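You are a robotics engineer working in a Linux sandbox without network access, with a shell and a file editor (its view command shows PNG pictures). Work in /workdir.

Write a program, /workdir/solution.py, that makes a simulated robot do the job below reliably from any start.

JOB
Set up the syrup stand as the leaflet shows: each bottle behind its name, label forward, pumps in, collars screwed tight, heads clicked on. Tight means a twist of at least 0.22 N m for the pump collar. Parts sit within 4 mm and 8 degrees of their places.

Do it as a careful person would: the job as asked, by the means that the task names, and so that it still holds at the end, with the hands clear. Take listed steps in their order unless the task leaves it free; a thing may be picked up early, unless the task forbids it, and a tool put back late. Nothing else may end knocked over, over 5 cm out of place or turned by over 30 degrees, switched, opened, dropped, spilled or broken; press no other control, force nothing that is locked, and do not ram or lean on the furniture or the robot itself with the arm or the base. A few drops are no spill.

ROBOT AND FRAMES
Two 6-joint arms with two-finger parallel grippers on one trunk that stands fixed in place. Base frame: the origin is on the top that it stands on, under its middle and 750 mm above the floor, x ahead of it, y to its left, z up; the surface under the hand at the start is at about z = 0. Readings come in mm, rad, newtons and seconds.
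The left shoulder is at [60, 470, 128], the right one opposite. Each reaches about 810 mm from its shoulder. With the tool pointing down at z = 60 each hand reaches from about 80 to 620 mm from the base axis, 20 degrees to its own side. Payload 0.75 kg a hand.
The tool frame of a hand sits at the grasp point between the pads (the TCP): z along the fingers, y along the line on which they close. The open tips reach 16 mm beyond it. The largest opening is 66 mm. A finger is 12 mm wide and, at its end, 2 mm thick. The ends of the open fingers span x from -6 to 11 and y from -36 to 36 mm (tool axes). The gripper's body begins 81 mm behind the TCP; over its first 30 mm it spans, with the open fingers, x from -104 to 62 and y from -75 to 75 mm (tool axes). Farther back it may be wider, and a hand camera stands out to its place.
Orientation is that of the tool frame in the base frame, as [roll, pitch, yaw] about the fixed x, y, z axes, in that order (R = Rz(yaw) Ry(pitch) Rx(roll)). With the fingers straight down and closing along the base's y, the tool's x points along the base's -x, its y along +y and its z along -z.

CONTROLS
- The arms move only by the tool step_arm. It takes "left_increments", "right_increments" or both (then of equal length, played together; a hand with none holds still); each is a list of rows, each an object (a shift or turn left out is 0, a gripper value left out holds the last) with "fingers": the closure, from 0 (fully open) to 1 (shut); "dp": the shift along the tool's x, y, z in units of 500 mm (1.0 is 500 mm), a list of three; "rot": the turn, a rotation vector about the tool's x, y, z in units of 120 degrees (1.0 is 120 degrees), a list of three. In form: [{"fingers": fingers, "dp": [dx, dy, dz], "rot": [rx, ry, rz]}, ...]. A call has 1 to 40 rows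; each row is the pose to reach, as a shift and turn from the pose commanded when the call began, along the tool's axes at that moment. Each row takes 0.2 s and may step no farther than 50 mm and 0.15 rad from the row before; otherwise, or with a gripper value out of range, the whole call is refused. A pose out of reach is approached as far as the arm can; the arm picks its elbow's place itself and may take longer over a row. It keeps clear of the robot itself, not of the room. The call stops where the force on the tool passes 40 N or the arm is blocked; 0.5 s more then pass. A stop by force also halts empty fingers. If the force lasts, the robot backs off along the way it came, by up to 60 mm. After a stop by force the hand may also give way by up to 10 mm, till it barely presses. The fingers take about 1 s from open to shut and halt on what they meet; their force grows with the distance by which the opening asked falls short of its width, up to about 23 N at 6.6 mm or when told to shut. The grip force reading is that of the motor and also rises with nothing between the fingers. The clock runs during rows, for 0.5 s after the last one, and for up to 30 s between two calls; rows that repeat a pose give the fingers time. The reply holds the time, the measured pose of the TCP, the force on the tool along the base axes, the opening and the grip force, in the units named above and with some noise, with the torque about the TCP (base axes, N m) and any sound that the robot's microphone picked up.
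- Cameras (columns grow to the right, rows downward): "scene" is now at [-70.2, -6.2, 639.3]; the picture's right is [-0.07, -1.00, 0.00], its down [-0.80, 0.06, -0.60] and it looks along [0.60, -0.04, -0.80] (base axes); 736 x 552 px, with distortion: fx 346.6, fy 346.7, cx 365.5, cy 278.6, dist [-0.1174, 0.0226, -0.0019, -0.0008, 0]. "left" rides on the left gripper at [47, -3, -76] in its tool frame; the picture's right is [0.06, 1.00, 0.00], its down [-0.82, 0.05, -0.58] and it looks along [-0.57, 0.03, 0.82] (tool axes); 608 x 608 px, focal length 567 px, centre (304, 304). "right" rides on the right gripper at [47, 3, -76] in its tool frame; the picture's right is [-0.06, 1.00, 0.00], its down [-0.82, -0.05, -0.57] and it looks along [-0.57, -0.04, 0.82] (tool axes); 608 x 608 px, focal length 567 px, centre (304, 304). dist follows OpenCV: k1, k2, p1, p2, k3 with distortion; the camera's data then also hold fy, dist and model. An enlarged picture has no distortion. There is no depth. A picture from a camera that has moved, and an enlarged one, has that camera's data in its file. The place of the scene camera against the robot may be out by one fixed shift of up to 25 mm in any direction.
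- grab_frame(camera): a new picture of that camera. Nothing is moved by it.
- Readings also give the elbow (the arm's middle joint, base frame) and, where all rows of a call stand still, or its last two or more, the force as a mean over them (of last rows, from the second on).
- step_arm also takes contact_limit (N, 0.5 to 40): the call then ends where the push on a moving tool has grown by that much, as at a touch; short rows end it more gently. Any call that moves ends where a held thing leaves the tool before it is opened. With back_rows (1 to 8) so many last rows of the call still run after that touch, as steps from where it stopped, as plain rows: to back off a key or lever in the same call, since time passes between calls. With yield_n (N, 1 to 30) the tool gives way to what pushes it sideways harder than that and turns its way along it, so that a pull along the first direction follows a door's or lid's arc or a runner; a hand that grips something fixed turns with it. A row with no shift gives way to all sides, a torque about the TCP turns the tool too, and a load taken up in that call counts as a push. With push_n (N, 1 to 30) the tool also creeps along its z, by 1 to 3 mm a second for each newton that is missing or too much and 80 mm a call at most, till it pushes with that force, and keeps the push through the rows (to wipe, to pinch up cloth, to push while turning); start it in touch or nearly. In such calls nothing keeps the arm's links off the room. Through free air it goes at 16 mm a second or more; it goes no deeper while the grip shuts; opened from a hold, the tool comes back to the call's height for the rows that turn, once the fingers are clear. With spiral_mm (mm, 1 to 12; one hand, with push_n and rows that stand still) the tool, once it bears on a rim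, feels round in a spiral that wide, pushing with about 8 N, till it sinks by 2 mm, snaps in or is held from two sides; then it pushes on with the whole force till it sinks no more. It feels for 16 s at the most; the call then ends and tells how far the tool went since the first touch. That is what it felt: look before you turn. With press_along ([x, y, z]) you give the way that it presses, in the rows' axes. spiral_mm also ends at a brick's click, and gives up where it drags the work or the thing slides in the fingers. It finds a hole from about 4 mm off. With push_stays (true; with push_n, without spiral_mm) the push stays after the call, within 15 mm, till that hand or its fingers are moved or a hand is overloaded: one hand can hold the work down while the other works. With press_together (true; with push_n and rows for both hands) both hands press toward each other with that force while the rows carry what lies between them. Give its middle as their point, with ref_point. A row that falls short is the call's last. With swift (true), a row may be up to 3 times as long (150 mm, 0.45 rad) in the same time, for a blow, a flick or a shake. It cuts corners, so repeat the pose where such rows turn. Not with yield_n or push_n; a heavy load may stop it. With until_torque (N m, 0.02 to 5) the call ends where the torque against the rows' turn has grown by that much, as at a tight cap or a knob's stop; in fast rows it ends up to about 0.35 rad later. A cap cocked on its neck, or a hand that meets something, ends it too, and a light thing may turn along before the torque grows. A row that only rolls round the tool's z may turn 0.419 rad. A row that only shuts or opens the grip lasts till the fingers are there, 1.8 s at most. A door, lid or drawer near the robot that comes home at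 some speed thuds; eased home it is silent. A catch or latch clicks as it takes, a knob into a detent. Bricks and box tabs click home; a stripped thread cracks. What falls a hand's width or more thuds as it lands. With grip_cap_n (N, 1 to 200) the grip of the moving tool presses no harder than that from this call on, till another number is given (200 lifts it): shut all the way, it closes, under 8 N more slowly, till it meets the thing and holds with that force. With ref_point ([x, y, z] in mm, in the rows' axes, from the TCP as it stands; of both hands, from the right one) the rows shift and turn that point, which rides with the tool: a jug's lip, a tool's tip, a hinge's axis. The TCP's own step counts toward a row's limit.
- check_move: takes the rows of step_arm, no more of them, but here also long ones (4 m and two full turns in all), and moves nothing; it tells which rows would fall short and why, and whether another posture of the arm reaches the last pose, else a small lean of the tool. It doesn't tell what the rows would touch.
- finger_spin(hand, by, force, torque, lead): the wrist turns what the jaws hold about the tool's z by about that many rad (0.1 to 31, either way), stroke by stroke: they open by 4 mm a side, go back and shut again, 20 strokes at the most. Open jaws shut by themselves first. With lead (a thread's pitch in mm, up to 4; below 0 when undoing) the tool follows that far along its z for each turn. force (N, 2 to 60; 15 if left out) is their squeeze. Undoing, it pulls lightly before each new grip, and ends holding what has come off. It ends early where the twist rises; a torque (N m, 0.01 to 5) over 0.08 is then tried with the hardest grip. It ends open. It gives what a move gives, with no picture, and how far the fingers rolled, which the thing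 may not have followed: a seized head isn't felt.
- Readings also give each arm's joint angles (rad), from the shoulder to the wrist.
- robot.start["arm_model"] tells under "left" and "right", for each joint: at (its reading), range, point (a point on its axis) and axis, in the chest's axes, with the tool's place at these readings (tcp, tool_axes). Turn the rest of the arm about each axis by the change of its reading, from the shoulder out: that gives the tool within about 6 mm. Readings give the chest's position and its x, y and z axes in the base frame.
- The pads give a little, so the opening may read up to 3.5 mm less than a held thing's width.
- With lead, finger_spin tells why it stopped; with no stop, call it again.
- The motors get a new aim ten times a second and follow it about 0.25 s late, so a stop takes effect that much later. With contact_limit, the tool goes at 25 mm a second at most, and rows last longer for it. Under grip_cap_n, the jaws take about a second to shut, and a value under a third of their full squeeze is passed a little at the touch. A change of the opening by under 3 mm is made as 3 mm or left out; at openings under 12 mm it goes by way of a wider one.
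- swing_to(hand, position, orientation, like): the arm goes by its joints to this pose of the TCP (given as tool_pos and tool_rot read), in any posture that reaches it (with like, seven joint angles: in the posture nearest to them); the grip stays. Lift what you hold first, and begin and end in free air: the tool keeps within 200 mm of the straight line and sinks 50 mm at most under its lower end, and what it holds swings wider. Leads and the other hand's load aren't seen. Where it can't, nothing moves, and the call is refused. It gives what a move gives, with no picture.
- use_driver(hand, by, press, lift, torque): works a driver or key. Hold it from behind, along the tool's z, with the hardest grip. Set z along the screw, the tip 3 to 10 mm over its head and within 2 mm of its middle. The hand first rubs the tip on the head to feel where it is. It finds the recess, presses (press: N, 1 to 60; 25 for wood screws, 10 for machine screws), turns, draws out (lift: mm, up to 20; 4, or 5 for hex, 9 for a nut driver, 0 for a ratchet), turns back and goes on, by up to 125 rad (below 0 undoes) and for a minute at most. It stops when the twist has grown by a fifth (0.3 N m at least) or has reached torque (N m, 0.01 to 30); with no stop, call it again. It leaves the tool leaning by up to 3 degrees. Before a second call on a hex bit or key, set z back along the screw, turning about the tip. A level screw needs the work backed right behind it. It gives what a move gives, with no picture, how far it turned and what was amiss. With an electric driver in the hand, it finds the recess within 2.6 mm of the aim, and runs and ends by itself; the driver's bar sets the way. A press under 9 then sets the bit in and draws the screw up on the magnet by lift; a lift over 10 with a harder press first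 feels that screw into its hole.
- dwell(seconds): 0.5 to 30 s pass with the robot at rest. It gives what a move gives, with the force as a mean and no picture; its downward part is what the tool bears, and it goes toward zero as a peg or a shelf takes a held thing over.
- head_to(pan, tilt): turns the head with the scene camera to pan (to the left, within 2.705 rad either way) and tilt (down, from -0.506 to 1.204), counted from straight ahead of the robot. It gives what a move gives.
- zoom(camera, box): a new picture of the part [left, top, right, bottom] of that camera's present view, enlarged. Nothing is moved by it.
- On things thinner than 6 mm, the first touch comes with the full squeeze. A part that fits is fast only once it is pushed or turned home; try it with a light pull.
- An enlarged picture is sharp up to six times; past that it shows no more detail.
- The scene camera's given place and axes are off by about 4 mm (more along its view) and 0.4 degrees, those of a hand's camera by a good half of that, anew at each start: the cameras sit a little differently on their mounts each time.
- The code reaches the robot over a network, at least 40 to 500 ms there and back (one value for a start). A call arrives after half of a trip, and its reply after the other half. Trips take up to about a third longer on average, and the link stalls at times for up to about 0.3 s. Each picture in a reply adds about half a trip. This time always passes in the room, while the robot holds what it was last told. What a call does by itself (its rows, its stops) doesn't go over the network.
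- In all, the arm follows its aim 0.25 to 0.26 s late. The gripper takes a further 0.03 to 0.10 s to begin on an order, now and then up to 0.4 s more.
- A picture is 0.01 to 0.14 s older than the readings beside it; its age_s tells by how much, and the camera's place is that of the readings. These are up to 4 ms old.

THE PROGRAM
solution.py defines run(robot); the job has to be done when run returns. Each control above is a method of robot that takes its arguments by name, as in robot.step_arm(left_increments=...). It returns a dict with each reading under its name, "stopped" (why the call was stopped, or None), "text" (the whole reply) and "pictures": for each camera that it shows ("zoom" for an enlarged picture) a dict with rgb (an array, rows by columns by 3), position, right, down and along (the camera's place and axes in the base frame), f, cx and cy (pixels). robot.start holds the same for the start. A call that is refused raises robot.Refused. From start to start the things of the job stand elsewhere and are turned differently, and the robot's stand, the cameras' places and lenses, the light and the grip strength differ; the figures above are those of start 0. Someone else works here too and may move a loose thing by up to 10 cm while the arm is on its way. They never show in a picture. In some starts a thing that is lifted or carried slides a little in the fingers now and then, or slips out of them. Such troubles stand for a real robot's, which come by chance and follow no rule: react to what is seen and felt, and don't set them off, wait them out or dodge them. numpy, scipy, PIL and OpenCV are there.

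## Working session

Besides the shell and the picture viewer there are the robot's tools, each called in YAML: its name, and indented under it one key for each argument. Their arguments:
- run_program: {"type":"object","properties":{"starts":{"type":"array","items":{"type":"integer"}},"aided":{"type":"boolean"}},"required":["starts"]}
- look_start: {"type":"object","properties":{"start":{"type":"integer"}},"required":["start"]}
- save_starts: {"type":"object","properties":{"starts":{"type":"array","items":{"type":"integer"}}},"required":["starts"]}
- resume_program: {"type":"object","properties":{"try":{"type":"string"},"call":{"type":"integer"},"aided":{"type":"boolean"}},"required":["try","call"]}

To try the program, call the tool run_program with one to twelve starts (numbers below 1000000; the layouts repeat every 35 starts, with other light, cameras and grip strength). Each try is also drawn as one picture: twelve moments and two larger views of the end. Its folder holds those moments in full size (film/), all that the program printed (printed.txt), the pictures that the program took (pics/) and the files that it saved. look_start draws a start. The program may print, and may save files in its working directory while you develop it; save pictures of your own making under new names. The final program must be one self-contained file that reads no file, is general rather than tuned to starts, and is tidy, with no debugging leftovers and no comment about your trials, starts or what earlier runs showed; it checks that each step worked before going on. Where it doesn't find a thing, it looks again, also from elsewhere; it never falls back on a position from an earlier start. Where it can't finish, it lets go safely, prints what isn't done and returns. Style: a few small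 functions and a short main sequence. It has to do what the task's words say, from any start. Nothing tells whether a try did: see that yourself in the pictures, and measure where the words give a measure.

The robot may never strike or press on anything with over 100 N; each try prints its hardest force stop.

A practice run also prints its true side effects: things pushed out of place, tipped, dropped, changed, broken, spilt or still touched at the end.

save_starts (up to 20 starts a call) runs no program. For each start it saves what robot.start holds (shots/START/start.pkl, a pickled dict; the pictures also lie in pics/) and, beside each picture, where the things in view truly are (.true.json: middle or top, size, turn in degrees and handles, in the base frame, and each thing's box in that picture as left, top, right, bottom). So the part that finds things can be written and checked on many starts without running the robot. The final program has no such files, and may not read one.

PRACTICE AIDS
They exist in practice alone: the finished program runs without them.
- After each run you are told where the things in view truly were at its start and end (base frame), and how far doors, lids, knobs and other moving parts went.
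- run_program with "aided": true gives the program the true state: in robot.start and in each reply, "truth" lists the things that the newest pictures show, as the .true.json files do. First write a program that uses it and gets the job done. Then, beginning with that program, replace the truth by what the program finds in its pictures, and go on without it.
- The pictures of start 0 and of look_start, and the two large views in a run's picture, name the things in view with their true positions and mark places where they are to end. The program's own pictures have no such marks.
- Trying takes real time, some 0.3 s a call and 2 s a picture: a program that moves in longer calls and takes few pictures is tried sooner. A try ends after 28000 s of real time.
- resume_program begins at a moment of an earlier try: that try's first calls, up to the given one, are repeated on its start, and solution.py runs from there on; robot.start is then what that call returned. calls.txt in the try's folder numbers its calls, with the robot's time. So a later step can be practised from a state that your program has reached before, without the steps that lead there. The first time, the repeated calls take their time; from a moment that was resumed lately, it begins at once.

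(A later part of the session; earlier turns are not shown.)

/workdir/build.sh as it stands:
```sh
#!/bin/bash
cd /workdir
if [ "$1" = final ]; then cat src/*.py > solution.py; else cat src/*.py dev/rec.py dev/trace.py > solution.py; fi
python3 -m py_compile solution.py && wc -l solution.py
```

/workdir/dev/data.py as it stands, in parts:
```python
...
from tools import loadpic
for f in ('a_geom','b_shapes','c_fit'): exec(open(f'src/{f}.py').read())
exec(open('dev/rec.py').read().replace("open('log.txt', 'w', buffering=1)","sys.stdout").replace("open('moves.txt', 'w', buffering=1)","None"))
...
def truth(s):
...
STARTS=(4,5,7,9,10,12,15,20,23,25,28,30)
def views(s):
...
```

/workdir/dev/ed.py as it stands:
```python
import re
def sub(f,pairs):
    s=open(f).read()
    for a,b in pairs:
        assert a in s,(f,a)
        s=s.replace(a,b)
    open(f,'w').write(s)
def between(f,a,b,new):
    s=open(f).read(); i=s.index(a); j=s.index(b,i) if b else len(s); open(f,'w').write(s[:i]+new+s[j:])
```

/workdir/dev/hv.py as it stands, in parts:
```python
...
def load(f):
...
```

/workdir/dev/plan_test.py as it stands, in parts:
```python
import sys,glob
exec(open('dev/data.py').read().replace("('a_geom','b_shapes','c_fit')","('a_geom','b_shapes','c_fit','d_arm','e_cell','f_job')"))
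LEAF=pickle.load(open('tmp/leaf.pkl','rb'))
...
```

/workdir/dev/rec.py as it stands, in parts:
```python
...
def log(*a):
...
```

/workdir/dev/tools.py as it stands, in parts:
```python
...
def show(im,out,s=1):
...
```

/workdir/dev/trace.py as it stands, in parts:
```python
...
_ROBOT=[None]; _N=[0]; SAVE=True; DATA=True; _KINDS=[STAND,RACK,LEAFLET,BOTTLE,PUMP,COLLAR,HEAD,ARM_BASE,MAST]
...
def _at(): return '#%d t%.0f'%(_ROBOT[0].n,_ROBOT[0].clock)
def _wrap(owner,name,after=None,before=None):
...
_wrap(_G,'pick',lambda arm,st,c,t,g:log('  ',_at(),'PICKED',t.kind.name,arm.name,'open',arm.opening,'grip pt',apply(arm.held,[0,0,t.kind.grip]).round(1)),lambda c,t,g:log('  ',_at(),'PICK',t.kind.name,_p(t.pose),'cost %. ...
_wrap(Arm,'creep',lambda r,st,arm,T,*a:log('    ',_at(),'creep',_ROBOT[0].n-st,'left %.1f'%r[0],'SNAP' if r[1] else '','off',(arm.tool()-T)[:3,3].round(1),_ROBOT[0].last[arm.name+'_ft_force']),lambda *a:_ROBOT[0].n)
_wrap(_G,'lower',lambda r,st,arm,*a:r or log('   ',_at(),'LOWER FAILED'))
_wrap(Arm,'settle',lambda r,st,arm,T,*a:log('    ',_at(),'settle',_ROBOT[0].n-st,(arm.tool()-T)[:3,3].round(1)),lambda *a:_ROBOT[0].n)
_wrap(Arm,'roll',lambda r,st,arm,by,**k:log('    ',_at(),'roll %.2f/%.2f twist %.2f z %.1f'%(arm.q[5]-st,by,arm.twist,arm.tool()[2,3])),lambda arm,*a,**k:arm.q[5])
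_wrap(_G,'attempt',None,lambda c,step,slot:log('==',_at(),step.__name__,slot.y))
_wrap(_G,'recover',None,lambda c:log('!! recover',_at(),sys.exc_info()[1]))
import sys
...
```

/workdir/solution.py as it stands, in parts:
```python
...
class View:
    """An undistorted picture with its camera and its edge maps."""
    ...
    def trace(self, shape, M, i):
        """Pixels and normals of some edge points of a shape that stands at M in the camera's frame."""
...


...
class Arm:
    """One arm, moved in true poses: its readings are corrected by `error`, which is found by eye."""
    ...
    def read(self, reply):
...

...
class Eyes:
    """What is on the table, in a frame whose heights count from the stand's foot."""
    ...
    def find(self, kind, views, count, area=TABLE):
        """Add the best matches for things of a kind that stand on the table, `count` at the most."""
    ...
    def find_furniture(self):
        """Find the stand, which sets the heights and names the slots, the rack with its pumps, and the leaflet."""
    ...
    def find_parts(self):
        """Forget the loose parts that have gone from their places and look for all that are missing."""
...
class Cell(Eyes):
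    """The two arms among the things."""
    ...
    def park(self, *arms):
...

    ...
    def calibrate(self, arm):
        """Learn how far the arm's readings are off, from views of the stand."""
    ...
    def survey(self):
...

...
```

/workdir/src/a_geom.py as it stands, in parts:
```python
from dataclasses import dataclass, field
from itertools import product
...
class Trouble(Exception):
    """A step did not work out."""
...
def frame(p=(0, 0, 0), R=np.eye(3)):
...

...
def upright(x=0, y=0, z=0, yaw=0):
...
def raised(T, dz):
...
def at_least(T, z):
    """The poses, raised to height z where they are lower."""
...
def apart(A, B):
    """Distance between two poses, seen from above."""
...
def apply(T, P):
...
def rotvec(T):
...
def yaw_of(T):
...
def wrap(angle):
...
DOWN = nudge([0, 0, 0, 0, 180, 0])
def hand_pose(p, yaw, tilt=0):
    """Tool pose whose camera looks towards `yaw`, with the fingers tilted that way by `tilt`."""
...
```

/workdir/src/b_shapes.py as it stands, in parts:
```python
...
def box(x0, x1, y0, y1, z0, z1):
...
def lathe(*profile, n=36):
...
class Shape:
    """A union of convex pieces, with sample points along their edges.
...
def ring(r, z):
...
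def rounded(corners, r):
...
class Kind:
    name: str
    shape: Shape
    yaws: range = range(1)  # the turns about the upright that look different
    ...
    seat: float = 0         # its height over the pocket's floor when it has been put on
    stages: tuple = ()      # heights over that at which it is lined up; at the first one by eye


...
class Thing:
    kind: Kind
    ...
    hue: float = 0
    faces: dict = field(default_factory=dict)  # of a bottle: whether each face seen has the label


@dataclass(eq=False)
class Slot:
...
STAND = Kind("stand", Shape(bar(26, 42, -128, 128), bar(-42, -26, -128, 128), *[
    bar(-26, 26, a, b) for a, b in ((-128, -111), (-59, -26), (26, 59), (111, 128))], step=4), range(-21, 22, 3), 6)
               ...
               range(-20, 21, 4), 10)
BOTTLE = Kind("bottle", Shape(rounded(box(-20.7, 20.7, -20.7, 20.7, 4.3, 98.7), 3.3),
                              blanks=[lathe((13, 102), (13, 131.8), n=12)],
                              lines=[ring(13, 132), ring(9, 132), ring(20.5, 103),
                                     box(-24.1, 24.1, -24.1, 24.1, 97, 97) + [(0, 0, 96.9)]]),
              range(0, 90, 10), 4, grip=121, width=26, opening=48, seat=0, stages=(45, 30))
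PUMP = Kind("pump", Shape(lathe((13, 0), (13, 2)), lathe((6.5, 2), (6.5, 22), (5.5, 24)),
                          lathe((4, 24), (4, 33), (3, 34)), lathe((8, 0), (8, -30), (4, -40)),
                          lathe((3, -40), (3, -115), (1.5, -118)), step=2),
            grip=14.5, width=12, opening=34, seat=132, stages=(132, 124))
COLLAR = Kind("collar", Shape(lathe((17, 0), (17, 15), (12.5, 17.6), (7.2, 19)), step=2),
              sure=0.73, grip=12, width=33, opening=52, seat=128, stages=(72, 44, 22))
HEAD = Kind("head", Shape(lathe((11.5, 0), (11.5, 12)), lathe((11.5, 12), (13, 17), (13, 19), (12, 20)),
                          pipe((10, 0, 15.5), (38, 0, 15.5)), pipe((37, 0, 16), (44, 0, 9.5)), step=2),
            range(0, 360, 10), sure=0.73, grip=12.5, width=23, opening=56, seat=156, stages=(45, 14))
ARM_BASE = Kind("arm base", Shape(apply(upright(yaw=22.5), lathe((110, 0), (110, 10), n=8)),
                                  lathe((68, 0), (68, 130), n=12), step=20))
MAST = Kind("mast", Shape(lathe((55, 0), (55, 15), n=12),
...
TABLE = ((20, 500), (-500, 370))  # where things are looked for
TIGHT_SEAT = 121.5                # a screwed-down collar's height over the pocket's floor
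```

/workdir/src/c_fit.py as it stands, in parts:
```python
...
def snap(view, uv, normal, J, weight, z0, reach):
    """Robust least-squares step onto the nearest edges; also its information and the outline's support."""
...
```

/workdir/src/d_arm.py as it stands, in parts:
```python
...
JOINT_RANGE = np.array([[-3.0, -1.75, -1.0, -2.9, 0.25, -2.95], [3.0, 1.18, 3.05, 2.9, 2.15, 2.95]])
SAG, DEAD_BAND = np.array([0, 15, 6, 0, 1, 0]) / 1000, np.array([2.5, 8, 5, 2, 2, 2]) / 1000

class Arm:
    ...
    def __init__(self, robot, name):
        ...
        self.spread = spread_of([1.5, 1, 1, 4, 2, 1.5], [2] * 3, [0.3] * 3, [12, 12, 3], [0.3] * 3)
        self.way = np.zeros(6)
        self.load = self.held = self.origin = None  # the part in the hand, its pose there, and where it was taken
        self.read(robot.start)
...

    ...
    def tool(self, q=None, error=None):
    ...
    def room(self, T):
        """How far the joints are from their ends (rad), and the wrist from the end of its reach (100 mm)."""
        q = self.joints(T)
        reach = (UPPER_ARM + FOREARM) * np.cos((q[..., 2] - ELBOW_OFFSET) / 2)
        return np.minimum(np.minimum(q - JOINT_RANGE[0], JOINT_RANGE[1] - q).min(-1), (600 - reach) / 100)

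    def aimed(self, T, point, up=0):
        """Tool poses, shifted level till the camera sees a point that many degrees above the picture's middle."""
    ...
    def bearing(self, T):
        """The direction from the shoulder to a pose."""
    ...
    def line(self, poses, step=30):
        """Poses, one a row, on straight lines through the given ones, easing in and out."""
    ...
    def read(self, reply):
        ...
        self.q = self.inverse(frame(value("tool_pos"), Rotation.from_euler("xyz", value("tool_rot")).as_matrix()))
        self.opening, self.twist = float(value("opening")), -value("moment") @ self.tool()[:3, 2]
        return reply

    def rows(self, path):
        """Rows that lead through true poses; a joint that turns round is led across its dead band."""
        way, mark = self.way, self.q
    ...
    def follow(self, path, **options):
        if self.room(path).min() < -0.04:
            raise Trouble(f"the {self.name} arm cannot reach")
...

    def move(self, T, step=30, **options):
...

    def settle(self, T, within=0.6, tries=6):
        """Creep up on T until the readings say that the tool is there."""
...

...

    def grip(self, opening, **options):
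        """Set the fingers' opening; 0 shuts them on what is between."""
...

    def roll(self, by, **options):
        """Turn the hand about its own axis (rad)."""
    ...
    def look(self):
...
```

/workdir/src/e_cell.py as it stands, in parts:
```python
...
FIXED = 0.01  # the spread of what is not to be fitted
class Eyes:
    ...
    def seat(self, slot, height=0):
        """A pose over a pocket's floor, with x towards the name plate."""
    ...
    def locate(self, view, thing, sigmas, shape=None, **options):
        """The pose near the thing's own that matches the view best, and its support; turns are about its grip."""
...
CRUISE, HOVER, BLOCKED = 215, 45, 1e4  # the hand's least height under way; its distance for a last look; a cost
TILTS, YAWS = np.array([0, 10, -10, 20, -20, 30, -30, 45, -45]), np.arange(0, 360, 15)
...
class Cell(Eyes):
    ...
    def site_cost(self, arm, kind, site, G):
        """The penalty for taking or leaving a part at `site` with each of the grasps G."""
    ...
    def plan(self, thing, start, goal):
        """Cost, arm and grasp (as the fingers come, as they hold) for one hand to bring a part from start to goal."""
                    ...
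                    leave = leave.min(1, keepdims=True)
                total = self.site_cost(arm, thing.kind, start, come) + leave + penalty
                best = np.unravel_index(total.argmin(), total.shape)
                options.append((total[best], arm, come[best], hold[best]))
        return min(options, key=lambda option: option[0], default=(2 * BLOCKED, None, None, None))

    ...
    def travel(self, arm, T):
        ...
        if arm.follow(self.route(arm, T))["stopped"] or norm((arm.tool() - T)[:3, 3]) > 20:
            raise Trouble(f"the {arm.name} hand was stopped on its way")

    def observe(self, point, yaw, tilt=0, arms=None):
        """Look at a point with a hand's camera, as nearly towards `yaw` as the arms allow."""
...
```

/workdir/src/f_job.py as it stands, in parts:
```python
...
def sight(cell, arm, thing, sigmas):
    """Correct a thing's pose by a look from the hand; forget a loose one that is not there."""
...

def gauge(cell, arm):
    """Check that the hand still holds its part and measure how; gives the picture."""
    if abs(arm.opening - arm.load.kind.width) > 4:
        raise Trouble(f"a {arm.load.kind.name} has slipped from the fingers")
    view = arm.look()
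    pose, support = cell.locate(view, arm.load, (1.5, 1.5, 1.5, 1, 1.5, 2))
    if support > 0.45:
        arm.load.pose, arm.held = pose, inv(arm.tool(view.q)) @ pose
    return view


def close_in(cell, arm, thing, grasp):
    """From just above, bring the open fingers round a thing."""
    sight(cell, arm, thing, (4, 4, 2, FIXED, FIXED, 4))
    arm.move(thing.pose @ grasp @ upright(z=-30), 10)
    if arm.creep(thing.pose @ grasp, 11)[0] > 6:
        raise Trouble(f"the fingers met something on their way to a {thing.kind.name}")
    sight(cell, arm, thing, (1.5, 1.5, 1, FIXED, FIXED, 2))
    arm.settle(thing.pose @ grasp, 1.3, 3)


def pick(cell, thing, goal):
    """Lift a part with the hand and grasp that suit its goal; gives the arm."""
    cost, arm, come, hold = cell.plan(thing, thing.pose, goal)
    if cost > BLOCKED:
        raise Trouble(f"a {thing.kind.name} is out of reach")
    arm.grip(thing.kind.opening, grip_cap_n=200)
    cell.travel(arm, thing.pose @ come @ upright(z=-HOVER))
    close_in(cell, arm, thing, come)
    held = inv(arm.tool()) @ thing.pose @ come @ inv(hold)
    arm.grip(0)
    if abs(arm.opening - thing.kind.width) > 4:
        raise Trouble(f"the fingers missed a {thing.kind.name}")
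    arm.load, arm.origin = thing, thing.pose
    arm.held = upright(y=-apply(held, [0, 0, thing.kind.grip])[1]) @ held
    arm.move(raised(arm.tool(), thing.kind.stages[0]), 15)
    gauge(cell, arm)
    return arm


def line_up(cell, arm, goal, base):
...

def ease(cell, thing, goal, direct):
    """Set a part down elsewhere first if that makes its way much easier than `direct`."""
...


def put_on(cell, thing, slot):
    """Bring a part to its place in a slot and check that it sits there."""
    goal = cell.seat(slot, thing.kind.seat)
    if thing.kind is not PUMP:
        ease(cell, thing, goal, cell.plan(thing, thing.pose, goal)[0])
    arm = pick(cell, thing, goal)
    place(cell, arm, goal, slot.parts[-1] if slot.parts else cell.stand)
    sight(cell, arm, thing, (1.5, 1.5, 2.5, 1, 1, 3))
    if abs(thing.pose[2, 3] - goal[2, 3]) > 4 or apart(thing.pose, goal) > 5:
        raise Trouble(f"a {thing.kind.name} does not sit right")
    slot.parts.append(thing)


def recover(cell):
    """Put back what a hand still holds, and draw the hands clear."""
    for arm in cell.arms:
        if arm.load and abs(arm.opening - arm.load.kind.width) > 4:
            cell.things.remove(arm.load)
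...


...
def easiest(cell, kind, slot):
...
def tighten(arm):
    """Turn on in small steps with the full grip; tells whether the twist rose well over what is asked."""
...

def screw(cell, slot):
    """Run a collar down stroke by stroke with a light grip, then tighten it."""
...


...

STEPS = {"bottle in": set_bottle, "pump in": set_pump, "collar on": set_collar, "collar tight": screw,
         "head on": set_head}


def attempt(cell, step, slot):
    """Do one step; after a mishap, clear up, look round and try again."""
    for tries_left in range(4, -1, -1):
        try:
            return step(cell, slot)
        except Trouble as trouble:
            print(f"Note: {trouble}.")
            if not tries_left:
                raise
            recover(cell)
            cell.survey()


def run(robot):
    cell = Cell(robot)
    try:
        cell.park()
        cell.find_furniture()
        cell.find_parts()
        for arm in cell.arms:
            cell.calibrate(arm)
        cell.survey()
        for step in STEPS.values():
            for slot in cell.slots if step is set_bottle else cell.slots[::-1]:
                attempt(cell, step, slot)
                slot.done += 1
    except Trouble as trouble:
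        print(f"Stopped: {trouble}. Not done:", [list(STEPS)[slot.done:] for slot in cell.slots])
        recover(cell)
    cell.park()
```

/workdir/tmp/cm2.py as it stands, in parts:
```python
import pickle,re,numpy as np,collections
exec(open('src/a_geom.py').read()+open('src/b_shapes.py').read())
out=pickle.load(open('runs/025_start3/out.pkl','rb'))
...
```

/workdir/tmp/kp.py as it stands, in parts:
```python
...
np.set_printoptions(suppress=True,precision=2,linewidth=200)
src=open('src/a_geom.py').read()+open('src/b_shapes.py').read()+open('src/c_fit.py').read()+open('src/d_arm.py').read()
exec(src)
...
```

```bash
cd /workdir && cp -r src old/src_022 && cat > tmp/edit1.py <<'E'
import sys; sys.path.insert(0,'dev')
from ed import *
sub('src/b_shapes.py',[
('''BOTTLE = Kind("bottle", Shape(rounded(box(-20.7, 20.7, -20.7, 20.7, 4.3, 98.7), 3.3),
                              blanks=[lathe((13, 102), (13, 131.8), n=12)],
                              lines=[ring(13, 132), ring(9, 132), ring(20.5, 103),
                                     box(-24.1, 24.1, -24.1, 24.1, 97, 97) + [(0, 0, 96.9)]]),''',
'''BOTTLE = Kind("bottle", Shape(rounded(box(-19.8, 19.8, -19.8, 19.8, 5, 100.5), 4.5),
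                              blanks=[lathe((13.4, 105), (13.4, 132.6), n=12)],
                              lines=[ring(13.4, 132.8), ring(9.3, 132.8), ring(20.7, 105.5),
                                     box(-24.4, 24.4, -24.4, 24.4, 100, 100) + [(0, 0, 99.9)]]),'''),
('stages=(45, 30)','stages=(45, 40)'),('stages=(132, 124)','stages=(140, 136)'),('stages=(72, 44, 22)','stages=(72, 42)'),('stages=(45, 14)','stages=(45, 27)'),
('lathe((68, 0), (68, 130), n=12)','lathe((98, 0), (98, 130), n=12)'),
('stages: tuple = ()      # heights over that at which it is lined up; at the first one by eye','stages: tuple = ()      # the two heights over that at which it is lined up by eye'),
('''    faces: dict = field(default_factory=dict)  # of a bottle: whether each face seen has the label
''','''    faces: dict = field(default_factory=dict)  # of a bottle: whether each face seen has the label
    tried: list = field(default_factory=list)  # the arms and grasps with which moving it has failed
'''),
])
sub('src/d_arm.py',[
('np.array([2.5, 8, 5, 2, 2, 2])','np.array([2.5, 10, 6, 2, 2, 2])'),
('''        self.way = np.zeros(6)
''','''        self.way = np.zeros(6)  # the direction in which each joint last went
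        self.friction = 5.0     # the most that `bears` has read in free air
'''),
('(600 - reach) / 100)','(600 - reach) / 170)'),('from the end of its reach (100 mm)','from the end of its reach (170 mm)'),
('''        self.opening, self.twist = float(value("opening")), -value("moment") @ self.tool()[:3, 2]
''','''        self.opening, self.twist = float(value("opening")), -value("moment") @ self.tool()[:3, 2]
        # the upward force on the tool, taken from the shoulder's torque, which friction blurs least
        (*out, up), (*level, vertical) = self.tool()[:3, 3] - self.shoulder, value("ft_force")
        self.bears = vertical - up * np.dot(level, out) / np.dot(out, out)
'''),
('< -0.04:','< -0.03:'),
])
between('src/d_arm.py','    def settle(','    def grip(','''    def settle(self, T):
        """Correct the tool's pose till the readings say that it is at T."""
        for _ in range(3):
            if max(norm((T - self.tool())[:3, 3] * [1, 1, 0.6]), 60 * norm(rotvec(inv(T) @ self.tool()))) > 1.3:
                self.move(T, 10)

    def creep(self, T, step, force=2.5):
        """Go on to T in short moves till the tool bears `force` or something snaps; tells whether it did snap."""
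        way, miss = (T - self.tool())[:3, 3], 0
        for left in np.linspace(1, 0, int(norm(way) / step) + 2)[1:]:
            aim = frame(-left * way) @ T
            reply = self.move(aim + 0.35 * miss, 10)
            miss, snapped = self.tool() - aim, "snap" in reply["text"]
            if snapped or reply["stopped"] or self.bears > self.friction + force:
                break
        if self.bears > self.friction + 1:
            self.move(frame(way / norm(way) * (self.friction - self.bears) / 2.5) @ self.tool(), 10)
        return snapped

''')
sub('src/e_cell.py',[
('''                total = self.site_cost(arm, thing.kind, start, come) + leave + penalty
''','''                total = self.site_cost(arm, thing.kind, start, come) + leave + penalty
                for other, grasp in thing.tried:
                    total += 120 * (other is arm) * np.exp(-np.square(come - grasp)[..., :3, :3].sum((2, 3)) / 0.4)
'''),
('''            raise Trouble(f"the {arm.name} hand was stopped on its way")
''','''            raise Trouble(f"the {arm.name} hand was stopped on its way")
        arm.friction = np.clip(arm.bears, arm.friction, 9)
'''),
])
between('src/f_job.py','def gauge(','def ease(','''def gauge(cell, arm):
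    """Check that the hand still holds its part and measure how, since it may have slid; gives the picture."""
    if abs(arm.opening - arm.load.kind.width) > 4:
        raise Trouble(f"a {arm.load.kind.name} has slipped from the fingers")
    view = arm.look()
    near, far = (cell.locate(view, arm.load, s) for s in ((1.5, 1.5, 1.5, 1, 1, 2), (3, 3, 5, 6, 6, 5)))
    pose, support = far if far[1] > near[1] + 0.08 else near
    if support > 0.45:
        arm.load.pose, arm.held = pose, inv(arm.tool(view.q)) @ pose
    return view


def close_in(cell, arm, thing, grasp):
    """From just above, bring the open fingers round a thing."""
    sight(cell, arm, thing, (4, 4, 2, FIXED, FIXED, 4))
    arm.move(thing.pose @ grasp @ upright(z=-27), 10)
    arm.creep(thing.pose @ grasp, 10)
    if norm((thing.pose @ grasp - arm.tool())[:3, 3]) > 7:
        raise Trouble(f"the fingers met something on their way to a {thing.kind.name}")
    sight(cell, arm, thing, (1.5, 1.5, 1, FIXED, FIXED, 2))
    arm.settle(thing.pose @ grasp)


def pick(cell, thing, goal):
    """Lift a part with the hand and grasp that suit its goal; gives the arm."""
    cost, arm, come, hold = cell.plan(thing, thing.pose, goal)
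    if cost > BLOCKED:
        raise Trouble(f"a {thing.kind.name} is out of reach")
    thing.tried.append((arm, come))
    arm.grip(thing.kind.opening, grip_cap_n=200)
    cell.travel(arm, thing.pose @ come @ upright(z=-HOVER))
    close_in(cell, arm, thing, come)
    held = inv(arm.tool()) @ thing.pose @ come @ inv(hold)
    arm.grip(0)
    if abs(arm.opening - thing.kind.width) > 4:
        raise Trouble(f"the fingers missed a {thing.kind.name}")
    arm.load, arm.origin = thing, thing.pose
    arm.held = upright(y=-apply(held, [0, 0, thing.kind.grip])[1]) @ held
    arm.move(raised(arm.tool(), thing.kind.stages[0]), 15)
    gauge(cell, arm)
    return arm


def take_aim(cell, arm, goal, base):
    """Look at the held part and at what it goes onto; gives the goal as the hand's camera finds it."""
    view = gauge(cell, arm)
    if base:
        pose, support = cell.locate(view, base, (1.5, 1.5, 1, FIXED, FIXED, 0.3))
        if support > 0.6:
            return frame((pose - base.pose)[:3, 3]) @ goal
    return None


def place(cell, arm, goal, base=None):
    """Put the held part at `goal` and let go; `base` is the thing that it goes into or onto."""
    thing, kind = arm.load, arm.load.kind
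    if len(kind.yaws) == 1:
        turns = np.array([upright(yaw=yaw) for yaw in YAWS])
        cost = cell.site_cost(arm, kind, goal, turns @ inv(arm.held))
        goal = goal @ turns[np.argmin(cost + 0.03 * np.abs(wrap(YAWS + yaw_of(goal) - yaw_of(thing.pose))))]
    T = raised(goal, kind.stages[0]) @ inv(arm.held)
    if base and kind in (COLLAR, HEAD):
        aside = arm.aimed(T, np.r_[goal[:2, 3], 165], 22)
        T = aside if cell.cost(arm, aside[None], arm.opening, loaded=True)[0] < 60 else T
    cell.travel(arm, T)
    aim = take_aim(cell, arm, goal, base)
    aim = goal if aim is None else aim
    for force in (3, 5, 8):
        arm.follow(arm.line([arm.tool(), *[raised(aim, z) @ inv(arm.held) for z in kind.stages[force > 3:]]], 12))
        again = take_aim(cell, arm, goal, base)
        aim = aim if again is None else again
        arm.creep(raised(aim, -3) @ inv(arm.held), min(kind.stages[1] / 6, 10), force)
        gauge(cell, arm)
        if thing.pose[2, 3] < aim[2, 3] + 7.8:
            thing.pose, thing.tried, arm.load = at_least(aim, thing.pose[2, 3] if base and kind is HEAD else 0), [], None
            arm.grip(kind.opening)
            return arm.move(arm.tool() @ upright(z=-HOVER), 15)
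    raise Trouble(f"a {kind.name} does not go home")


''')
between('src/f_job.py','def put_on(','def recover(','''def put_on(cell, thing, slot):
    """Bring a part to its place in a slot and check that it sits there."""
    goal, base = cell.seat(slot, thing.kind.seat), (slot.parts or [cell.stand])[-1]
    if slot.parts:
        goal[:2, 3] = base.pose[:2, 3]
    if thing.kind is not PUMP:
        ease(cell, thing, goal, cell.plan(thing, thing.pose, goal)[0])
    arm = pick(cell, thing, goal)
    place(cell, arm, goal, base)
    sight(cell, arm, thing, (1.5, 1.5, 2.5, 1, 1, 3))
    if abs(thing.pose[2, 3] - goal[2, 3]) > (9 if thing.kind is HEAD else 4) or apart(thing.pose, goal) > 5:
        raise Trouble(f"a {thing.kind.name} does not sit right")
    thing.pose = upright(*thing.pose[:2, 3], (thing.pose if thing.kind is HEAD else goal)[2, 3], yaw_of(thing.pose))
    slot.parts.append(thing)


''')
between('src/f_job.py','def screw(','STEPS =','''def come_over(cell, thing, grasp, opening):
    """Bring the hand that reaches best straight over a part in the stand; gives the arm and its pose in the part's frame."""
    options = [(arm, upright(yaw=arm.bearing(thing.pose) - yaw_of(thing.pose)) @ grasp) for arm in cell.arms]
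    arm, grasp = max(options, key=lambda option: option[0].room(thing.pose @ option[1]))
    arm.grip(opening, grip_cap_n=200)
    cell.travel(arm, thing.pose @ grasp @ upright(z=-HOVER))
    return arm, grasp


def screw(cell, slot):
    """Run a collar down stroke by stroke with a light grip, then tighten it."""
    collar, snug, straight = slot.parts[2], False, hand_pose([0, 0, COLLAR.grip + 8], 0)
    arm, grasp = come_over(cell, collar, straight, COLLAR.opening)
    close_in(cell, arm, collar, grasp)
    for _ in range(9):
        arm.roll((-1 if snug else -2.7) - arm.q[5])
        sight(cell, arm, collar, (1.5, 1.5, 2.5, FIXED, FIXED, FIXED))
        arm.settle(upright(*collar.pose[:3, 3], yaw_of(arm.tool() @ DOWN)) @ straight)
        if snug and tighten(arm):
            break
        arm.grip(0, grip_cap_n=10)
        snug = bool(arm.roll(2.7 - arm.q[5], push_n=3, until_torque=0.1)["stopped"])
        arm.grip(COLLAR.opening)
    else:
        raise Trouble("a collar does not get tight")
    arm.grip(COLLAR.opening)
    arm.move(raised(arm.tool(), HOVER), 15)
    sight(cell, arm, collar, (1.5, 1.5, 2.5, FIXED, FIXED, FIXED))
    if collar.pose[2, 3] - cell.seat(slot, TIGHT_SEAT)[2, 3] > 3.5:
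        raise Trouble("a collar is stuck before it is down")
    collar.pose[2, 3] = cell.seat(slot, TIGHT_SEAT)[2, 3]


def set_head(cell, slot):
    put_on(cell, easiest(cell, HEAD, slot), slot)


def click(cell, slot):
    """Press a head home with the shut fingertips."""
    head, home = slot.parts[3], cell.seat(slot, HEAD.seat)
    arm, grasp = come_over(cell, head, hand_pose([0, 0, 38], 0), 40)
    sight(cell, arm, head, (2, 2, 2, FIXED, FIXED, 3))
    arm.grip(0)
    arm.move(raised(head.pose @ grasp, 14), 10)
    snapped = arm.creep(raised(head.pose @ grasp, -24), 3.5, 27)
    arm.move(raised(head.pose @ grasp, 25), 12)
    arm.grip(HEAD.opening)
    sight(cell, arm, head, (2, 2, 4, FIXED, FIXED, 3))
    if not snapped and head.pose[2, 3] > home[2, 3] + 2.5:
        raise Trouble("a head does not click")


''')
sub('src/f_job.py',[('"head on": set_head}','"head on": set_head, "head clicked": click}')])
E
python3 tmp/edit1.py && ./build.sh final && awk 'length>124{print FILENAME": "FNR": "length}' src/*.py
```

```text
1083 solution.py
src/d_arm.py: 35: 125
src/f_job.py: 205: 125
```

```bash
cd /workdir && cat > tmp/edit2.py <<'E'
import sys; sys.path.insert(0,'dev')
from ed import *
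sub('src/b_shapes.py',[('seat=156, stages=(45, 27)','seat=161, stages=(40, 22)'),
('''TIGHT_SEAT = 121.5                # a screwed-down collar's height over the pocket's floor''',
'''TIGHT, CLICKED = 121.5, 156       # heights over the pocket's floor of a screwed-down collar and a clicked-on head''')])
between('src/f_job.py','def take_aim(','def ease(','''def take_aim(cell, arm, base, shift):
    """Look at the held part and at what it goes onto; gives how far that is off, or `shift` if it does not show."""
    view = gauge(cell, arm)
    pose, support = cell.locate(view, base, (1.5, 1.5, 1, FIXED, FIXED, 0.3)) if base else (None, 0)
    return (pose - base.pose)[:3, 3] if support > 0.6 else shift


def lower(cell, arm, goal, base):
    """Line the held part up by eye and lower it till it is home; gives its pose there."""
    kind = arm.load.kind
    shift = take_aim(cell, arm, base, np.zeros(3))
    over = lambda height: frame(shift + (0, 0, height)) @ goal @ inv(arm.held)
    arm.move(over(kind.stages[0]), 15)
    for force in (3, 5, 8):
        arm.move(over(kind.stages[1]), 10)
        shift = take_aim(cell, arm, base, shift)
        arm.creep(over(-4), min(kind.stages[1] / 5, 10), force)
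        gauge(cell, arm)
        if (arm.tool() - over(0))[2, 3] < (2.8 if base and kind is HEAD else 7):
            return frame(shift) @ goal
    raise Trouble(f"a {kind.name} does not go home")


def place(cell, arm, goal, base=None):
    """Put the held part at `goal` and let go; `base` is the thing that it goes into or onto."""
    thing, kind = arm.load, arm.load.kind
    if len(kind.yaws) == 1:
        turns = np.array([upright(yaw=yaw) for yaw in YAWS])
        cost = cell.site_cost(arm, kind, goal, turns @ inv(arm.held))
        goal = goal @ turns[np.argmin(cost + 0.03 * np.abs(wrap(YAWS + yaw_of(goal) - yaw_of(thing.pose))))]
    T = raised(goal, kind.stages[0]) @ inv(arm.held)
    if base and kind in (COLLAR, HEAD):  # the part would hide its base
        aside = arm.aimed(T, np.r_[goal[:2, 3], 165], 22)
        T = aside if cell.cost(arm, aside[None], arm.opening, loaded=True)[0] < 60 else T
    cell.travel(arm, T)
    thing.pose = lower(cell, arm, goal, base)
    thing.tried, arm.load = [], None
    arm.grip(kind.opening)
    arm.move(arm.tool() @ upright(z=-HOVER), 15)


''')
sub('src/f_job.py',[
('''    if abs(thing.pose[2, 3] - goal[2, 3]) > (9 if thing.kind is HEAD else 4) or apart''','''    if thing.pose[2, 3] > goal[2, 3] + 4 or apart'''),
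('''upright(*thing.pose[:2, 3], (thing.pose if thing.kind is HEAD else goal)[2, 3], yaw_of''','''upright(*thing.pose[:2, 3], goal[2, 3], yaw_of'''),
('TIGHT_SEAT','TIGHT'),('cell.seat(slot, HEAD.seat)\n    arm','cell.seat(slot, CLICKED)\n    arm'),
('"""Bring the hand that reaches best straight over a part in the stand; gives the arm and its pose in the part\'s frame."""','"""Bring the hand that reaches best over a part in the stand; gives the arm and the grasp, turned to suit it."""'),
])
between('src/f_job.py','STEPS =',None,'''STEPS = {"bottle in": set_bottle, "pump in": set_pump, "collar on": set_collar, "collar tight": screw,
         "head on": set_head, "head clicked": click}


def work(cell):
    """Do each step for all three slots; after a mishap, clear up, look round and try again."""
    failures = Counter()
    while (slot := min(cell.slots, key=lambda s: (s.done, -s.y if s.done else s.y))).done < len(STEPS):
        try:
            list(STEPS.values())[slot.done](cell, slot)
            slot.done += 1
        except Trouble as trouble:
            failures[slot, slot.done] += 1
            if failures[slot, slot.done] > 5:
                raise
            print(f"Trying again: {trouble}.")
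            recover(cell)
            cell.survey()


def run(robot):
    cell = Cell(robot)
    try:
        cell.park()
        cell.find_furniture()
        cell.find_parts()
        for arm in cell.arms:
            cell.calibrate(arm)
        cell.survey()
        work(cell)
    except Trouble as trouble:
        print(f"Stopped: {trouble}. Not done:", [list(STEPS)[slot.done:] for slot in cell.slots])
        recover(cell)
    cell.park()
''')
sub('src/a_geom.py',[('from dataclasses','from collections import Counter\nfrom dataclasses')])
sub('dev/trace.py',[
('''_wrap(Arm,'creep',lambda r,st,arm,T,*a:log('    ',_at(),'creep',_ROBOT[0].n-st,'left %.1f'%r[0],'SNAP' if r[1] else '','off',(arm.tool()-T)[:3,3].round(1),_ROBOT[0].last[arm.name+'_ft_force']),lambda *a:_ROBOT[0].n)
_wrap(_G,'lower',lambda r,st,arm,*a:r or log('   ',_at(),'LOWER FAILED'))
''','''_B=[]
_wrap(Arm,'play',lambda r,st,arm,*a,**k:_B.append((arm.tool()[:3,3],arm.bears)))
_wrap(Arm,'creep',lambda r,st,arm,T,*a:log('    ',_at(),'creep',len(_B),'SNAP' if r else '','off',(arm.tool()-T)[:3,3].round(1),'z/F',' '.join('%.1f/%.0f'%(p[2]-T[2,3],b) for p,b in _B[-9:]),'lat',' '.join('%.1f'%norm((p-T[:3,3])[:2]) for p,b in _B[-5:])),lambda *a:_B.clear())
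'''),
('''_wrap(_G,'attempt',None,lambda c,step,slot:log('==',_at(),step.__name__,slot.y))
''','''def _state(c):
    ix=c.things.index
    return dict(arms=[(a.shoulder,a.error,a.spread,a.way,a.mount,a.friction) for a in c.arms],things=[(t.kind.name,t.pose,t.quality,t.hue,t.faces) for t in c.things],
        slots=[(s.y,s.hue,[ix(t) for t in s.parts],s.done) for s in c.slots],sunk=c.sunk,stand=ix(c.stand),scene=(c.scene.f,c.scene.centre,c.scene.pose,c.scene.rgb.shape))
def _step(k):
    def before(c,slot):
        log('==',_at(),k,slot.y); pickle.dump(_state(c),open('state%04d.pkl'%_ROBOT[0].n,'wb'))
    _wrap(STEPS,k,None,before)
for _k in STEPS: _step(_k)
'''),
])
E
python3 tmp/edit2.py && cat > dev/resume.py <<'E'
"""usage: resume.py runs/xxx call  -> builds solution.py that goes on from that call"""
import sys,base64,glob
s=''.join(open(f).read() for f in sorted(glob.glob('src/*.py'))+['dev/rec.py','dev/trace.py'])
b=base64.b64encode(open('%s/state%04d.pkl'%(sys.argv[1],int(sys.argv[2])),'rb').read()).decode()
s+='''
import base64,types
def _run(robot):
    S=pickle.loads(base64.b64decode(%r)); robot.n=%d
    c=Cell.__new__(Cell); c.robot=robot; c.arms=[]; r=robot.dwell(seconds=0.5)
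    for name,v in zip(('left','right'),S['arms']):
        a=Arm.__new__(Arm); a.robot,a.name=robot,name; a.shoulder,a.error,a.spread,a.way,a.mount,a.friction=v; a.load=a.held=a.origin=None; a.read(r); c.arms.append(a)
    K={k.name:k for k in _KINDS}; c.things=[Thing(K[t[0]],*t[1:]) for t in S['things']]
    c.slots=[Slot(y,h,[c.things[i] for i in p],d) for y,h,p,d in S['slots']]; c.sunk=S['sunk']; c.stand=c.things[S['stand']]
    v=View.__new__(View); v.f,v.centre,v.pose,sh=S['scene']; v.rgb=np.zeros(sh,np.uint8); c.scene=v
    _go(c)
def _go(c):
    work(c); c.park()
'''%(b,int(sys.argv[2]))
if len(sys.argv)>3: s+=open(sys.argv[3]).read()
open('solution.py','w').write(s)
E
./build.sh && cat dev/plan_test.py | head -60 && cat > tmp/findtest.py <<'E'
exec(open('dev/data.py').read())
for f in ('d_arm','e_cell'): exec(open(f'src/{f}.py').read())
for s in STARTS:
    V=views(s); tr=truth(s); e=Eyes.__new__(Eyes); e.arms=[]; e.things=[]; e.slots=[]
    e.find(STAND,[V['all']],1); r=e.find(BOTTLE,[V['L'],V['R']],6)
    off=e.things[0].pose[:3,3]-tr['stand'][0][:3]
    print(s,[(round(float(t.quality),2),np.round(min(norm(t.pose[:2,3]-off[:2]-p[:2]) for p in tr['bottle']),1).item()) for t in r],flush=True)
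E
timeout 500 python3 tmp/findtest.py
```

```text
1178 solution.py
import sys,glob
exec(open('dev/data.py').read().replace("('a_geom','b_shapes','c_fit')","('a_geom','b_shapes','c_fit','d_arm','e_cell','f_job')"))
LEAF=pickle.load(open('tmp/leaf.pkl','rb'))
class Mock:
    def __init__(s,n): s.start=pickle.load(open(f'shots/{n}/start.pkl','rb'))
def make(n):
    c=Cell(Mock(n)); tr=truth(n)
    c.stand=Thing(STAND,upright(*tr['stand'][0])); c.things=[c.stand,Thing(RACK,upright(*tr['rack'][0])),Thing(LEAFLET,LEAF.get(n%35,upright(548,0)))]
    for k in (BOTTLE,PUMP,COLLAR,HEAD): c.things+=[Thing(k,upright(*q)) for q in tr[k.name]]
    c.slots=[Slot(y,0) for y in (-85,0,85)]; return c
def go(c,arm,T):
    try: path=c.route(arm,T); cost=c.cost(arm,path,arm.opening,loaded=bool(arm.load)).sum(); r='%.0f/%d'%(cost,len(path))
    except Trouble: r='NOWAY'
    arm.q=arm.joints(T); return r
def pick(c,t,goal):
    cost,arm,G,H=c.plan(t,t.pose,goal); k=t.kind
    if cost>BLOCKED: raise Trouble('reach')
    arm.opening=k.opening
    a=go(c,arm,t.pose@G@upright(z=-HOVER)); arm.q=arm.joints(raised(t.pose@G,k.stages[0])); arm.load,arm.held,arm.opening=t,inv(H),k.width
    gap=22-(80*c.site_cost(arm,k,t.pose,G[None])[0])**(1/3)
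    OUT.append('%s%.0f t%.0f g%.0f%s %s'%(arm.name[0].upper(),cost,lean_of(G@DOWN),gap,'' if np.allclose(G,H) else ' skew',a)); return arm
def place(c,arm,goal,base=None):
    t=arm.load; k=t.kind; G=inv(arm.held)
    if len(k.yaws)==1:
        turns=np.array([upright(yaw=y) for y in YAWS]); goal=goal@turns[np.argmin(c.site_cost(arm,k,goal,turns@G))]
    b=go(c,arm,raised(goal,k.stages[0])@G); t.pose=goal; arm.load=None; arm.q=arm.joints(goal@G@upright(z=-HOVER))
    OUT.append(b+(' |' if base else ' @%s %.0f,%.0f;'%(k.name,*goal[:2,3])))
def sight(*a): pass
for n in map(int,sys.argv[1:]):
    c=make(n); t0=time.time(); print('layout',n,'stand',c.stand.pose[1,3])
    for k in (BOTTLE,PUMP,COLLAR,HEAD):
        OUT=[]
        for i,slot in (list(enumerate(c.slots)) if k is BOTTLE else list(enumerate(c.slots))[::-1]):
            try:
                if k is BOTTLE: make_room(c,slot)
                put_on(c,c.loose(k)[-1] if k is BOTTLE else easiest(c,k,slot),slot)
            except Trouble as e: OUT.append('FAIL %s |'%e)
        print('  ',k.name,' '.join(OUT),'%.0fs'%(time.time()-t0))
4 [(0.85, 0.4), (0.77, 1.7), (0.73, 1.3)]
5 [(0.82, 1.8), (0.82, 1.3), (0.77, 1.6)]
7 [(0.85, 3.1), (0.85, 1.8), (0.79, 3.0)]
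9 [(0.85, 1.5), (0.81, 1.0), (0.77, 1.6)]
10 [(0.83, 0.9), (0.82, 3.6), (0.77, 4.8), (0.64, 475.8), (0.63, 522.7)]
12 [(0.84, 1.0), (0.84, 1.8), (0.78, 1.0)]
15 [(0.8, 1.5), (0.77, 2.4), (0.76, 1.3)]
20 [(0.83, 0.6), (0.79, 2.2), (0.76, 2.1)]
23 [(0.85, 0.3), (0.85, 1.3), (0.82, 1.7)]
25 [(0.84, 2.0), (0.81, 3.1), (0.75, 2.8)]
28 [(0.88, 1.8), (0.84, 1.7), (0.79, 2.6)]
30 [(0.82, 3.9), (0.8, 6.4), (0.74, 3.7)]
```

```bash
cd /workdir && sed -i 's/range(0, 90, 10), 4, grip=121/range(0, 90, 10), 4, 0.67, grip=121/' src/b_shapes.py && ./build.sh && sed -i 's/^def sight(\*a): pass/def sight(*a): pass/' dev/plan_test.py && timeout 400 python3 dev/plan_test.py 3 22
```

```text
1178 solution.py
layout 3 stand -30.0
   bottle L33 t30 g21 0/23 22/13 | L16 t20 g22 11/16 0/10 | L0 t0 g22 0/31 0/39 | 3s
   pump R76 t45 g7 12/26 148/25 | R63 t20 g7 0/36 226/35 | R52 t0 g7 0/42 28/16 | 7s
   collar R24 t30 g22 0/59 0/31 | R8 t10 g22 0/24 0/17 | R62 t45 g9 47/27 30/33 | 12s
   head R40 t30 g15 15/18 15/32 | R16 t10 g17 6/28 15/31 | R8 t10 g22 11/41 0/40 | 13s
layout 22 stand -80.0
   bottle R25 t30 g18 0/28 2/15 | L24 t30 g22 0/28 0/12 | L8 t10 g22 0/17 0/11 | 2s
   pump R67 t30 g7 1/32 170/32 | R56 t10 g7 0/39 109/35 | R47 t0 g7 0/40 9/33 | 7s
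   collar R16 t20 g22 0/37 0/29 | R0 t0 g20 0/32 0/17 | R32 t20 g11 0/57 0/15 | 9s
   head R46 t30 g11 21/37 27/27 | R15 t10 g18 5/31 6/23 | R148 t45 g8 skew 8/30 11/17 @head 150,-160; R15 t10 g17 250/58 24/30 | 23s
```

run_program:
  starts: [0,10,22,38]

```text
start 0: the program ran to its end; ended at 1168 s after 581 calls; force stops 0; side effects: none; picture: runs/026_start0/film.png
truly, at the start (base frame, mm): vanilla syrup middle [267.0, 221.0, 66.0], turned -110.0 degrees; dip pump middle [383.0, -255.0, 82.0], turned -90.0 degrees; cherry syrup middle [363.0, 146.0, 66.0], turned -3.0 degrees; dip pump middle [383.0, -310.0, 82.0], turned -90.0 degrees; mint syrup middle [172.0, 86.0, 66.0], turned -109.0 degrees; dip pump middle [383.0, -365.0, 82.0], turned -90.0 degrees; pump collar middle [150.0, -246.0, 10.0], turned -127.0 degrees; pump head middle [63.0, -243.0, 10.0], turned -19.0 degrees; pump collar middle [245.0, -282.0, 10.0], turned -80.0 degrees; pump head middle [310.0, -262.0, 10.0], turned 27.0 degrees; pump collar middle [412.0, -139.0, 10.0], turned -57.0 degrees; pump head middle [217.0, -408.0, 10.0], turned -7.0 degrees; crank middle [391.0, 401.0, 19.0], turned -93.0 degrees; domed thumb nut middle [333.0, 470.0, 10.0], turned -90.0 degrees; mill case middle [313.0, 610.0, 53.0], turned -90.0 degrees; mill leaflet middle [567.0, 610.0, 133.0], turned -90.0 degrees
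truly, at the end (base frame, mm): vanilla syrup middle [263.0, 5.0, 76.0], turned -92.0 degrees; dip pump middle [263.0, -80.0, 100.0], turned 43.0 degrees; cherry syrup middle [263.0, -80.0, 76.0], turned -92.0 degrees; dip pump middle [263.0, -165.0, 100.0], turned -95.0 degrees; mint syrup middle [263.0, -165.0, 76.0], turned -91.0 degrees; dip pump middle [262.0, 5.0, 100.0], turned -107.0 degrees; pump collar middle [263.0, -80.0, 140.0], turned -139.0 degrees; pump head middle [247.0, -80.0, 182.0], turned -91.0 degrees; pump collar middle [263.0, 5.0, 140.0], turned -92.0 degrees; pump head middle [247.0, -161.0, 181.0], turned -102.0 degrees; pump collar middle [263.0, -165.0, 140.0], turned -84.0 degrees; pump head middle [245.0, 5.0, 182.0], turned -91.0 degrees; mill case middle [313.0, 610.0, 53.0], turned -90.0 degrees; domed thumb nut middle [333.0, 470.0, 10.0], turned -90.0 degrees; thumb nut middle [263.0, 470.0, 9.0], turned -90.0 degrees; crank middle [391.0, 401.0, 19.0], turned -93.0 degrees
Trying again: there is no free way for the left hand.
Trying again: there is no free way for the left hand.
Trying again: there is no free way for the left hand.
Trying again: there is no free way for the left hand.
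Trying again: there is no free way for the left hand.
Stopped: there is no free way for the left hand. Not done: [['head clicked'], ['head clicked'], ['head clicked']]

start 10: the program ran to its end; ended at 1608 s after 800 calls; force stops 1, the hardest at 40 N; side effects: none; picture: runs/026_start10/film.png
truly, at the start (base frame, mm): vanilla syrup middle [324.0, 176.0, 66.0], turned 26.0 degrees; dip pump middle [383.0, -255.0, 82.0], turned -90.0 degrees; cherry syrup middle [389.0, 92.0, 66.0], turned -51.0 degrees; dip pump middle [383.0, -310.0, 82.0], turned -90.0 degrees; mint syrup middle [140.0, 24.0, 66.0], turned -75.0 degrees; dip pump middle [383.0, -365.0, 82.0], turned -90.0 degrees; pump collar middle [79.0, -190.0, 10.0], turned -67.0 degrees; pump head middle [176.0, -342.0, 10.0], turned -16.0 degrees; pump collar middle [148.0, -245.0, 10.0], turned -83.0 degrees; pump head middle [273.0, -273.0, 10.0], turned 21.0 degrees; pump collar middle [352.0, -138.0, 10.0], turned -89.0 degrees; pump head middle [438.0, -254.0, 10.0], turned -2.0 degrees; crank middle [391.0, 401.0, 19.0], turned -93.0 degrees; domed thumb nut middle [333.0, 470.0, 10.0], turned -90.0 degrees; mill case middle [313.0, 610.0, 53.0], turned -90.0 degrees; mill leaflet middle [567.0, 610.0, 133.0], turned -90.0 degrees
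truly, at the end (base frame, mm): vanilla syrup middle [265.0, 11.0, 76.0], turned -91.0 degrees; dip pump middle [268.0, -160.0, 100.0], turned -92.0 degrees; cherry syrup middle [266.0, -74.0, 76.0], turned -91.0 degrees; dip pump middle [265.0, -75.0, 100.0], turned -47.0 degrees; mint syrup middle [267.0, -160.0, 76.0], turned -90.0 degrees; pump collar middle [265.0, 11.0, 140.0], turned -33.0 degrees; pump head middle [249.0, -75.0, 182.0], turned -88.0 degrees; pump collar middle [266.0, -74.0, 140.0], turned -93.0 degrees; pump head middle [248.0, 11.0, 183.0], turned -91.0 degrees; pump collar middle [267.0, -160.0, 140.0], turned -134.0 degrees; pump head middle [255.0, -174.0, 178.0], turned -50.0 degrees; mill case middle [313.0, 610.0, 53.0], turned -90.0 degrees; domed thumb nut middle [333.0, 470.0, 10.0], turned -90.0 degrees; thumb nut middle [263.0, 470.0, 9.0], turned -90.0 degrees; thumb nut middle [198.0, 470.0, 9.0], turned -90.0 degrees; crank middle [398.0, 394.0, 19.0], turned -101.0 degrees
Trying again: a bottle does not go home.
Trying again: the fingers missed a head.
Trying again: a head is not where it should be.
Trying again: a head is not where it should be.
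Trying again: a head does not go home.
Trying again: a head has slipped from the fingers.
Stopped: no head is to be found. Not done: [['head on', 'head clicked'], ['head clicked'], ['head clicked']]

start 22: the program ran to its end; ended at 1002 s after 574 calls; force stops 0; side effects: none; picture: runs/026_start22/film.png
truly, at the start (base frame, mm): vanilla syrup middle [343.0, 176.0, 66.0], turned -123.0 degrees; dip pump middle [383.0, -255.0, 82.0], turned -90.0 degrees; cherry syrup middle [391.0, 92.0, 66.0], turned -83.0 degrees; dip pump middle [383.0, -310.0, 82.0], turned -90.0 degrees; mint syrup middle [151.0, 129.0, 66.0], turned -73.0 degrees; dip pump middle [383.0, -365.0, 82.0], turned -90.0 degrees; pump collar middle [102.0, -218.0, 10.0], turned -121.0 degrees; pump head middle [180.0, -391.0, 10.0], turned -29.0 degrees; pump collar middle [251.0, -275.0, 10.0], turned -95.0 degrees; pump head middle [274.0, -356.0, 10.0], turned -3.0 degrees; pump collar middle [315.0, -289.0, 10.0], turned -84.0 degrees; pump head middle [338.0, -380.0, 10.0], turned -6.0 degrees; crank middle [391.0, 401.0, 19.0], turned -93.0 degrees; domed thumb nut middle [333.0, 470.0, 10.0], turned -90.0 degrees; mill case middle [313.0, 610.0, 53.0], turned -90.0 degrees; mill leaflet middle [567.0, 610.0, 133.0], turned -90.0 degrees
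truly, at the end (base frame, mm): vanilla syrup middle [263.0, 4.0, 76.0], turned -90.0 degrees; dip pump middle [263.0, -165.0, 100.0], turned -92.0 degrees; cherry syrup middle [263.0, -80.0, 76.0], turned -92.0 degrees; dip pump middle [263.0, 4.0, 100.0], turned 31.0 degrees; mint syrup middle [263.0, -165.0, 76.0], turned -92.0 degrees; dip pump middle [262.0, -80.0, 100.0], turned -47.0 degrees; pump collar middle [263.0, 4.0, 140.0], turned -119.0 degrees; pump head middle [246.0, -80.0, 183.0], turned -90.0 degrees; pump collar middle [263.0, -80.0, 140.0], turned -109.0 degrees; pump head middle [246.0, 4.0, 182.0], turned -90.0 degrees; pump collar middle [263.0, -165.0, 140.0], turned -108.0 degrees; pump head middle [246.0, -164.0, 182.0], turned -91.0 degrees; mill case middle [313.0, 610.0, 53.0], turned -90.0 degrees; domed thumb nut middle [333.0, 470.0, 10.0], turned -90.0 degrees; thumb nut middle [263.0, 470.0, 9.0], turned -90.0 degrees; thumb nut middle [198.0, 470.0, 9.0], turned -90.0 degrees
Trying again: there is no free way for the left hand.
Trying again: there is no free way for the left hand.
Trying again: there is no free way for the left hand.
Trying again: there is no free way for the left hand.
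Trying again: there is no free way for the left hand.
Stopped: there is no free way for the left hand. Not done: [['head clicked'], ['head clicked'], ['head clicked']]

start 38: the program ran to its end; ended at 1145 s after 709 calls; force stops 0; side effects: none; picture: runs/026_start38/film.png
truly, at the start (base frame, mm): vanilla syrup middle [218.0, 273.0, 66.0], turned 101.0 degrees; dip pump middle [383.0, -205.0, 82.0], turned -90.0 degrees; cherry syrup middle [374.0, 74.0, 66.0], turned -101.0 degrees; dip pump middle [383.0, -260.0, 82.0], turned -90.0 degrees; mint syrup middle [291.0, 154.0, 66.0], turned -67.0 degrees; dip pump middle [383.0, -315.0, 82.0], turned -90.0 degrees; pump collar middle [104.0, -187.0, 10.0], turned -100.0 degrees; pump head middle [149.0, -309.0, 10.0], turned 17.0 degrees; pump collar middle [208.0, -220.0, 10.0], turned -61.0 degrees; pump head middle [234.0, -296.0, 10.0], turned 20.0 degrees; pump collar middle [325.0, -208.0, 10.0], turned 145.0 degrees; pump head middle [307.0, -362.0, 10.0], turned 66.0 degrees; thumb nut middle [263.0, 520.0, 9.0], turned -90.0 degrees; grounds drawer middle [248.0, 409.0, 21.0], turned -86.0 degrees; domed thumb nut middle [333.0, 520.0, 10.0], turned -90.0 degrees; crank middle [391.0, 451.0, 19.0], turned -93.0 degrees
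truly, at the end (base frame, mm): vanilla syrup middle [263.0, 55.0, 76.0], turned -92.0 degrees; dip pump middle [263.0, -115.0, 100.0], turned -93.0 degrees; cherry syrup middle [262.0, -30.0, 76.0], turned -91.0 degrees; dip pump middle [262.0, -30.0, 100.0], turned -48.0 degrees; mint syrup middle [263.0, -115.0, 76.0], turned -92.0 degrees; pump collar middle [263.0, 55.0, 140.0], turned -48.0 degrees; pump head middle [246.0, -30.0, 176.0], turned -90.0 degrees; pump collar middle [262.0, -30.0, 140.0], turned -129.0 degrees; pump head middle [246.0, 56.0, 175.0], turned -92.0 degrees; pump collar middle [263.0, -115.0, 140.0], turned 132.0 degrees; pump head middle [246.0, -115.0, 175.0], turned -90.0 degrees; domed thumb nut middle [333.0, 520.0, 10.0], turned -90.0 degrees; crank middle [391.0, 451.0, 19.0], turned -93.0 degrees; thumb nut middle [263.0, 520.0, 9.0], turned -90.0 degrees; grounds drawer middle [248.0, 409.0, 21.0], turned -86.0 degrees; mill case middle [313.0, 660.0, 53.0], turned -90.0 degrees
Trying again: a bottle does not go home.
Trying again: a label does not face forward.
```

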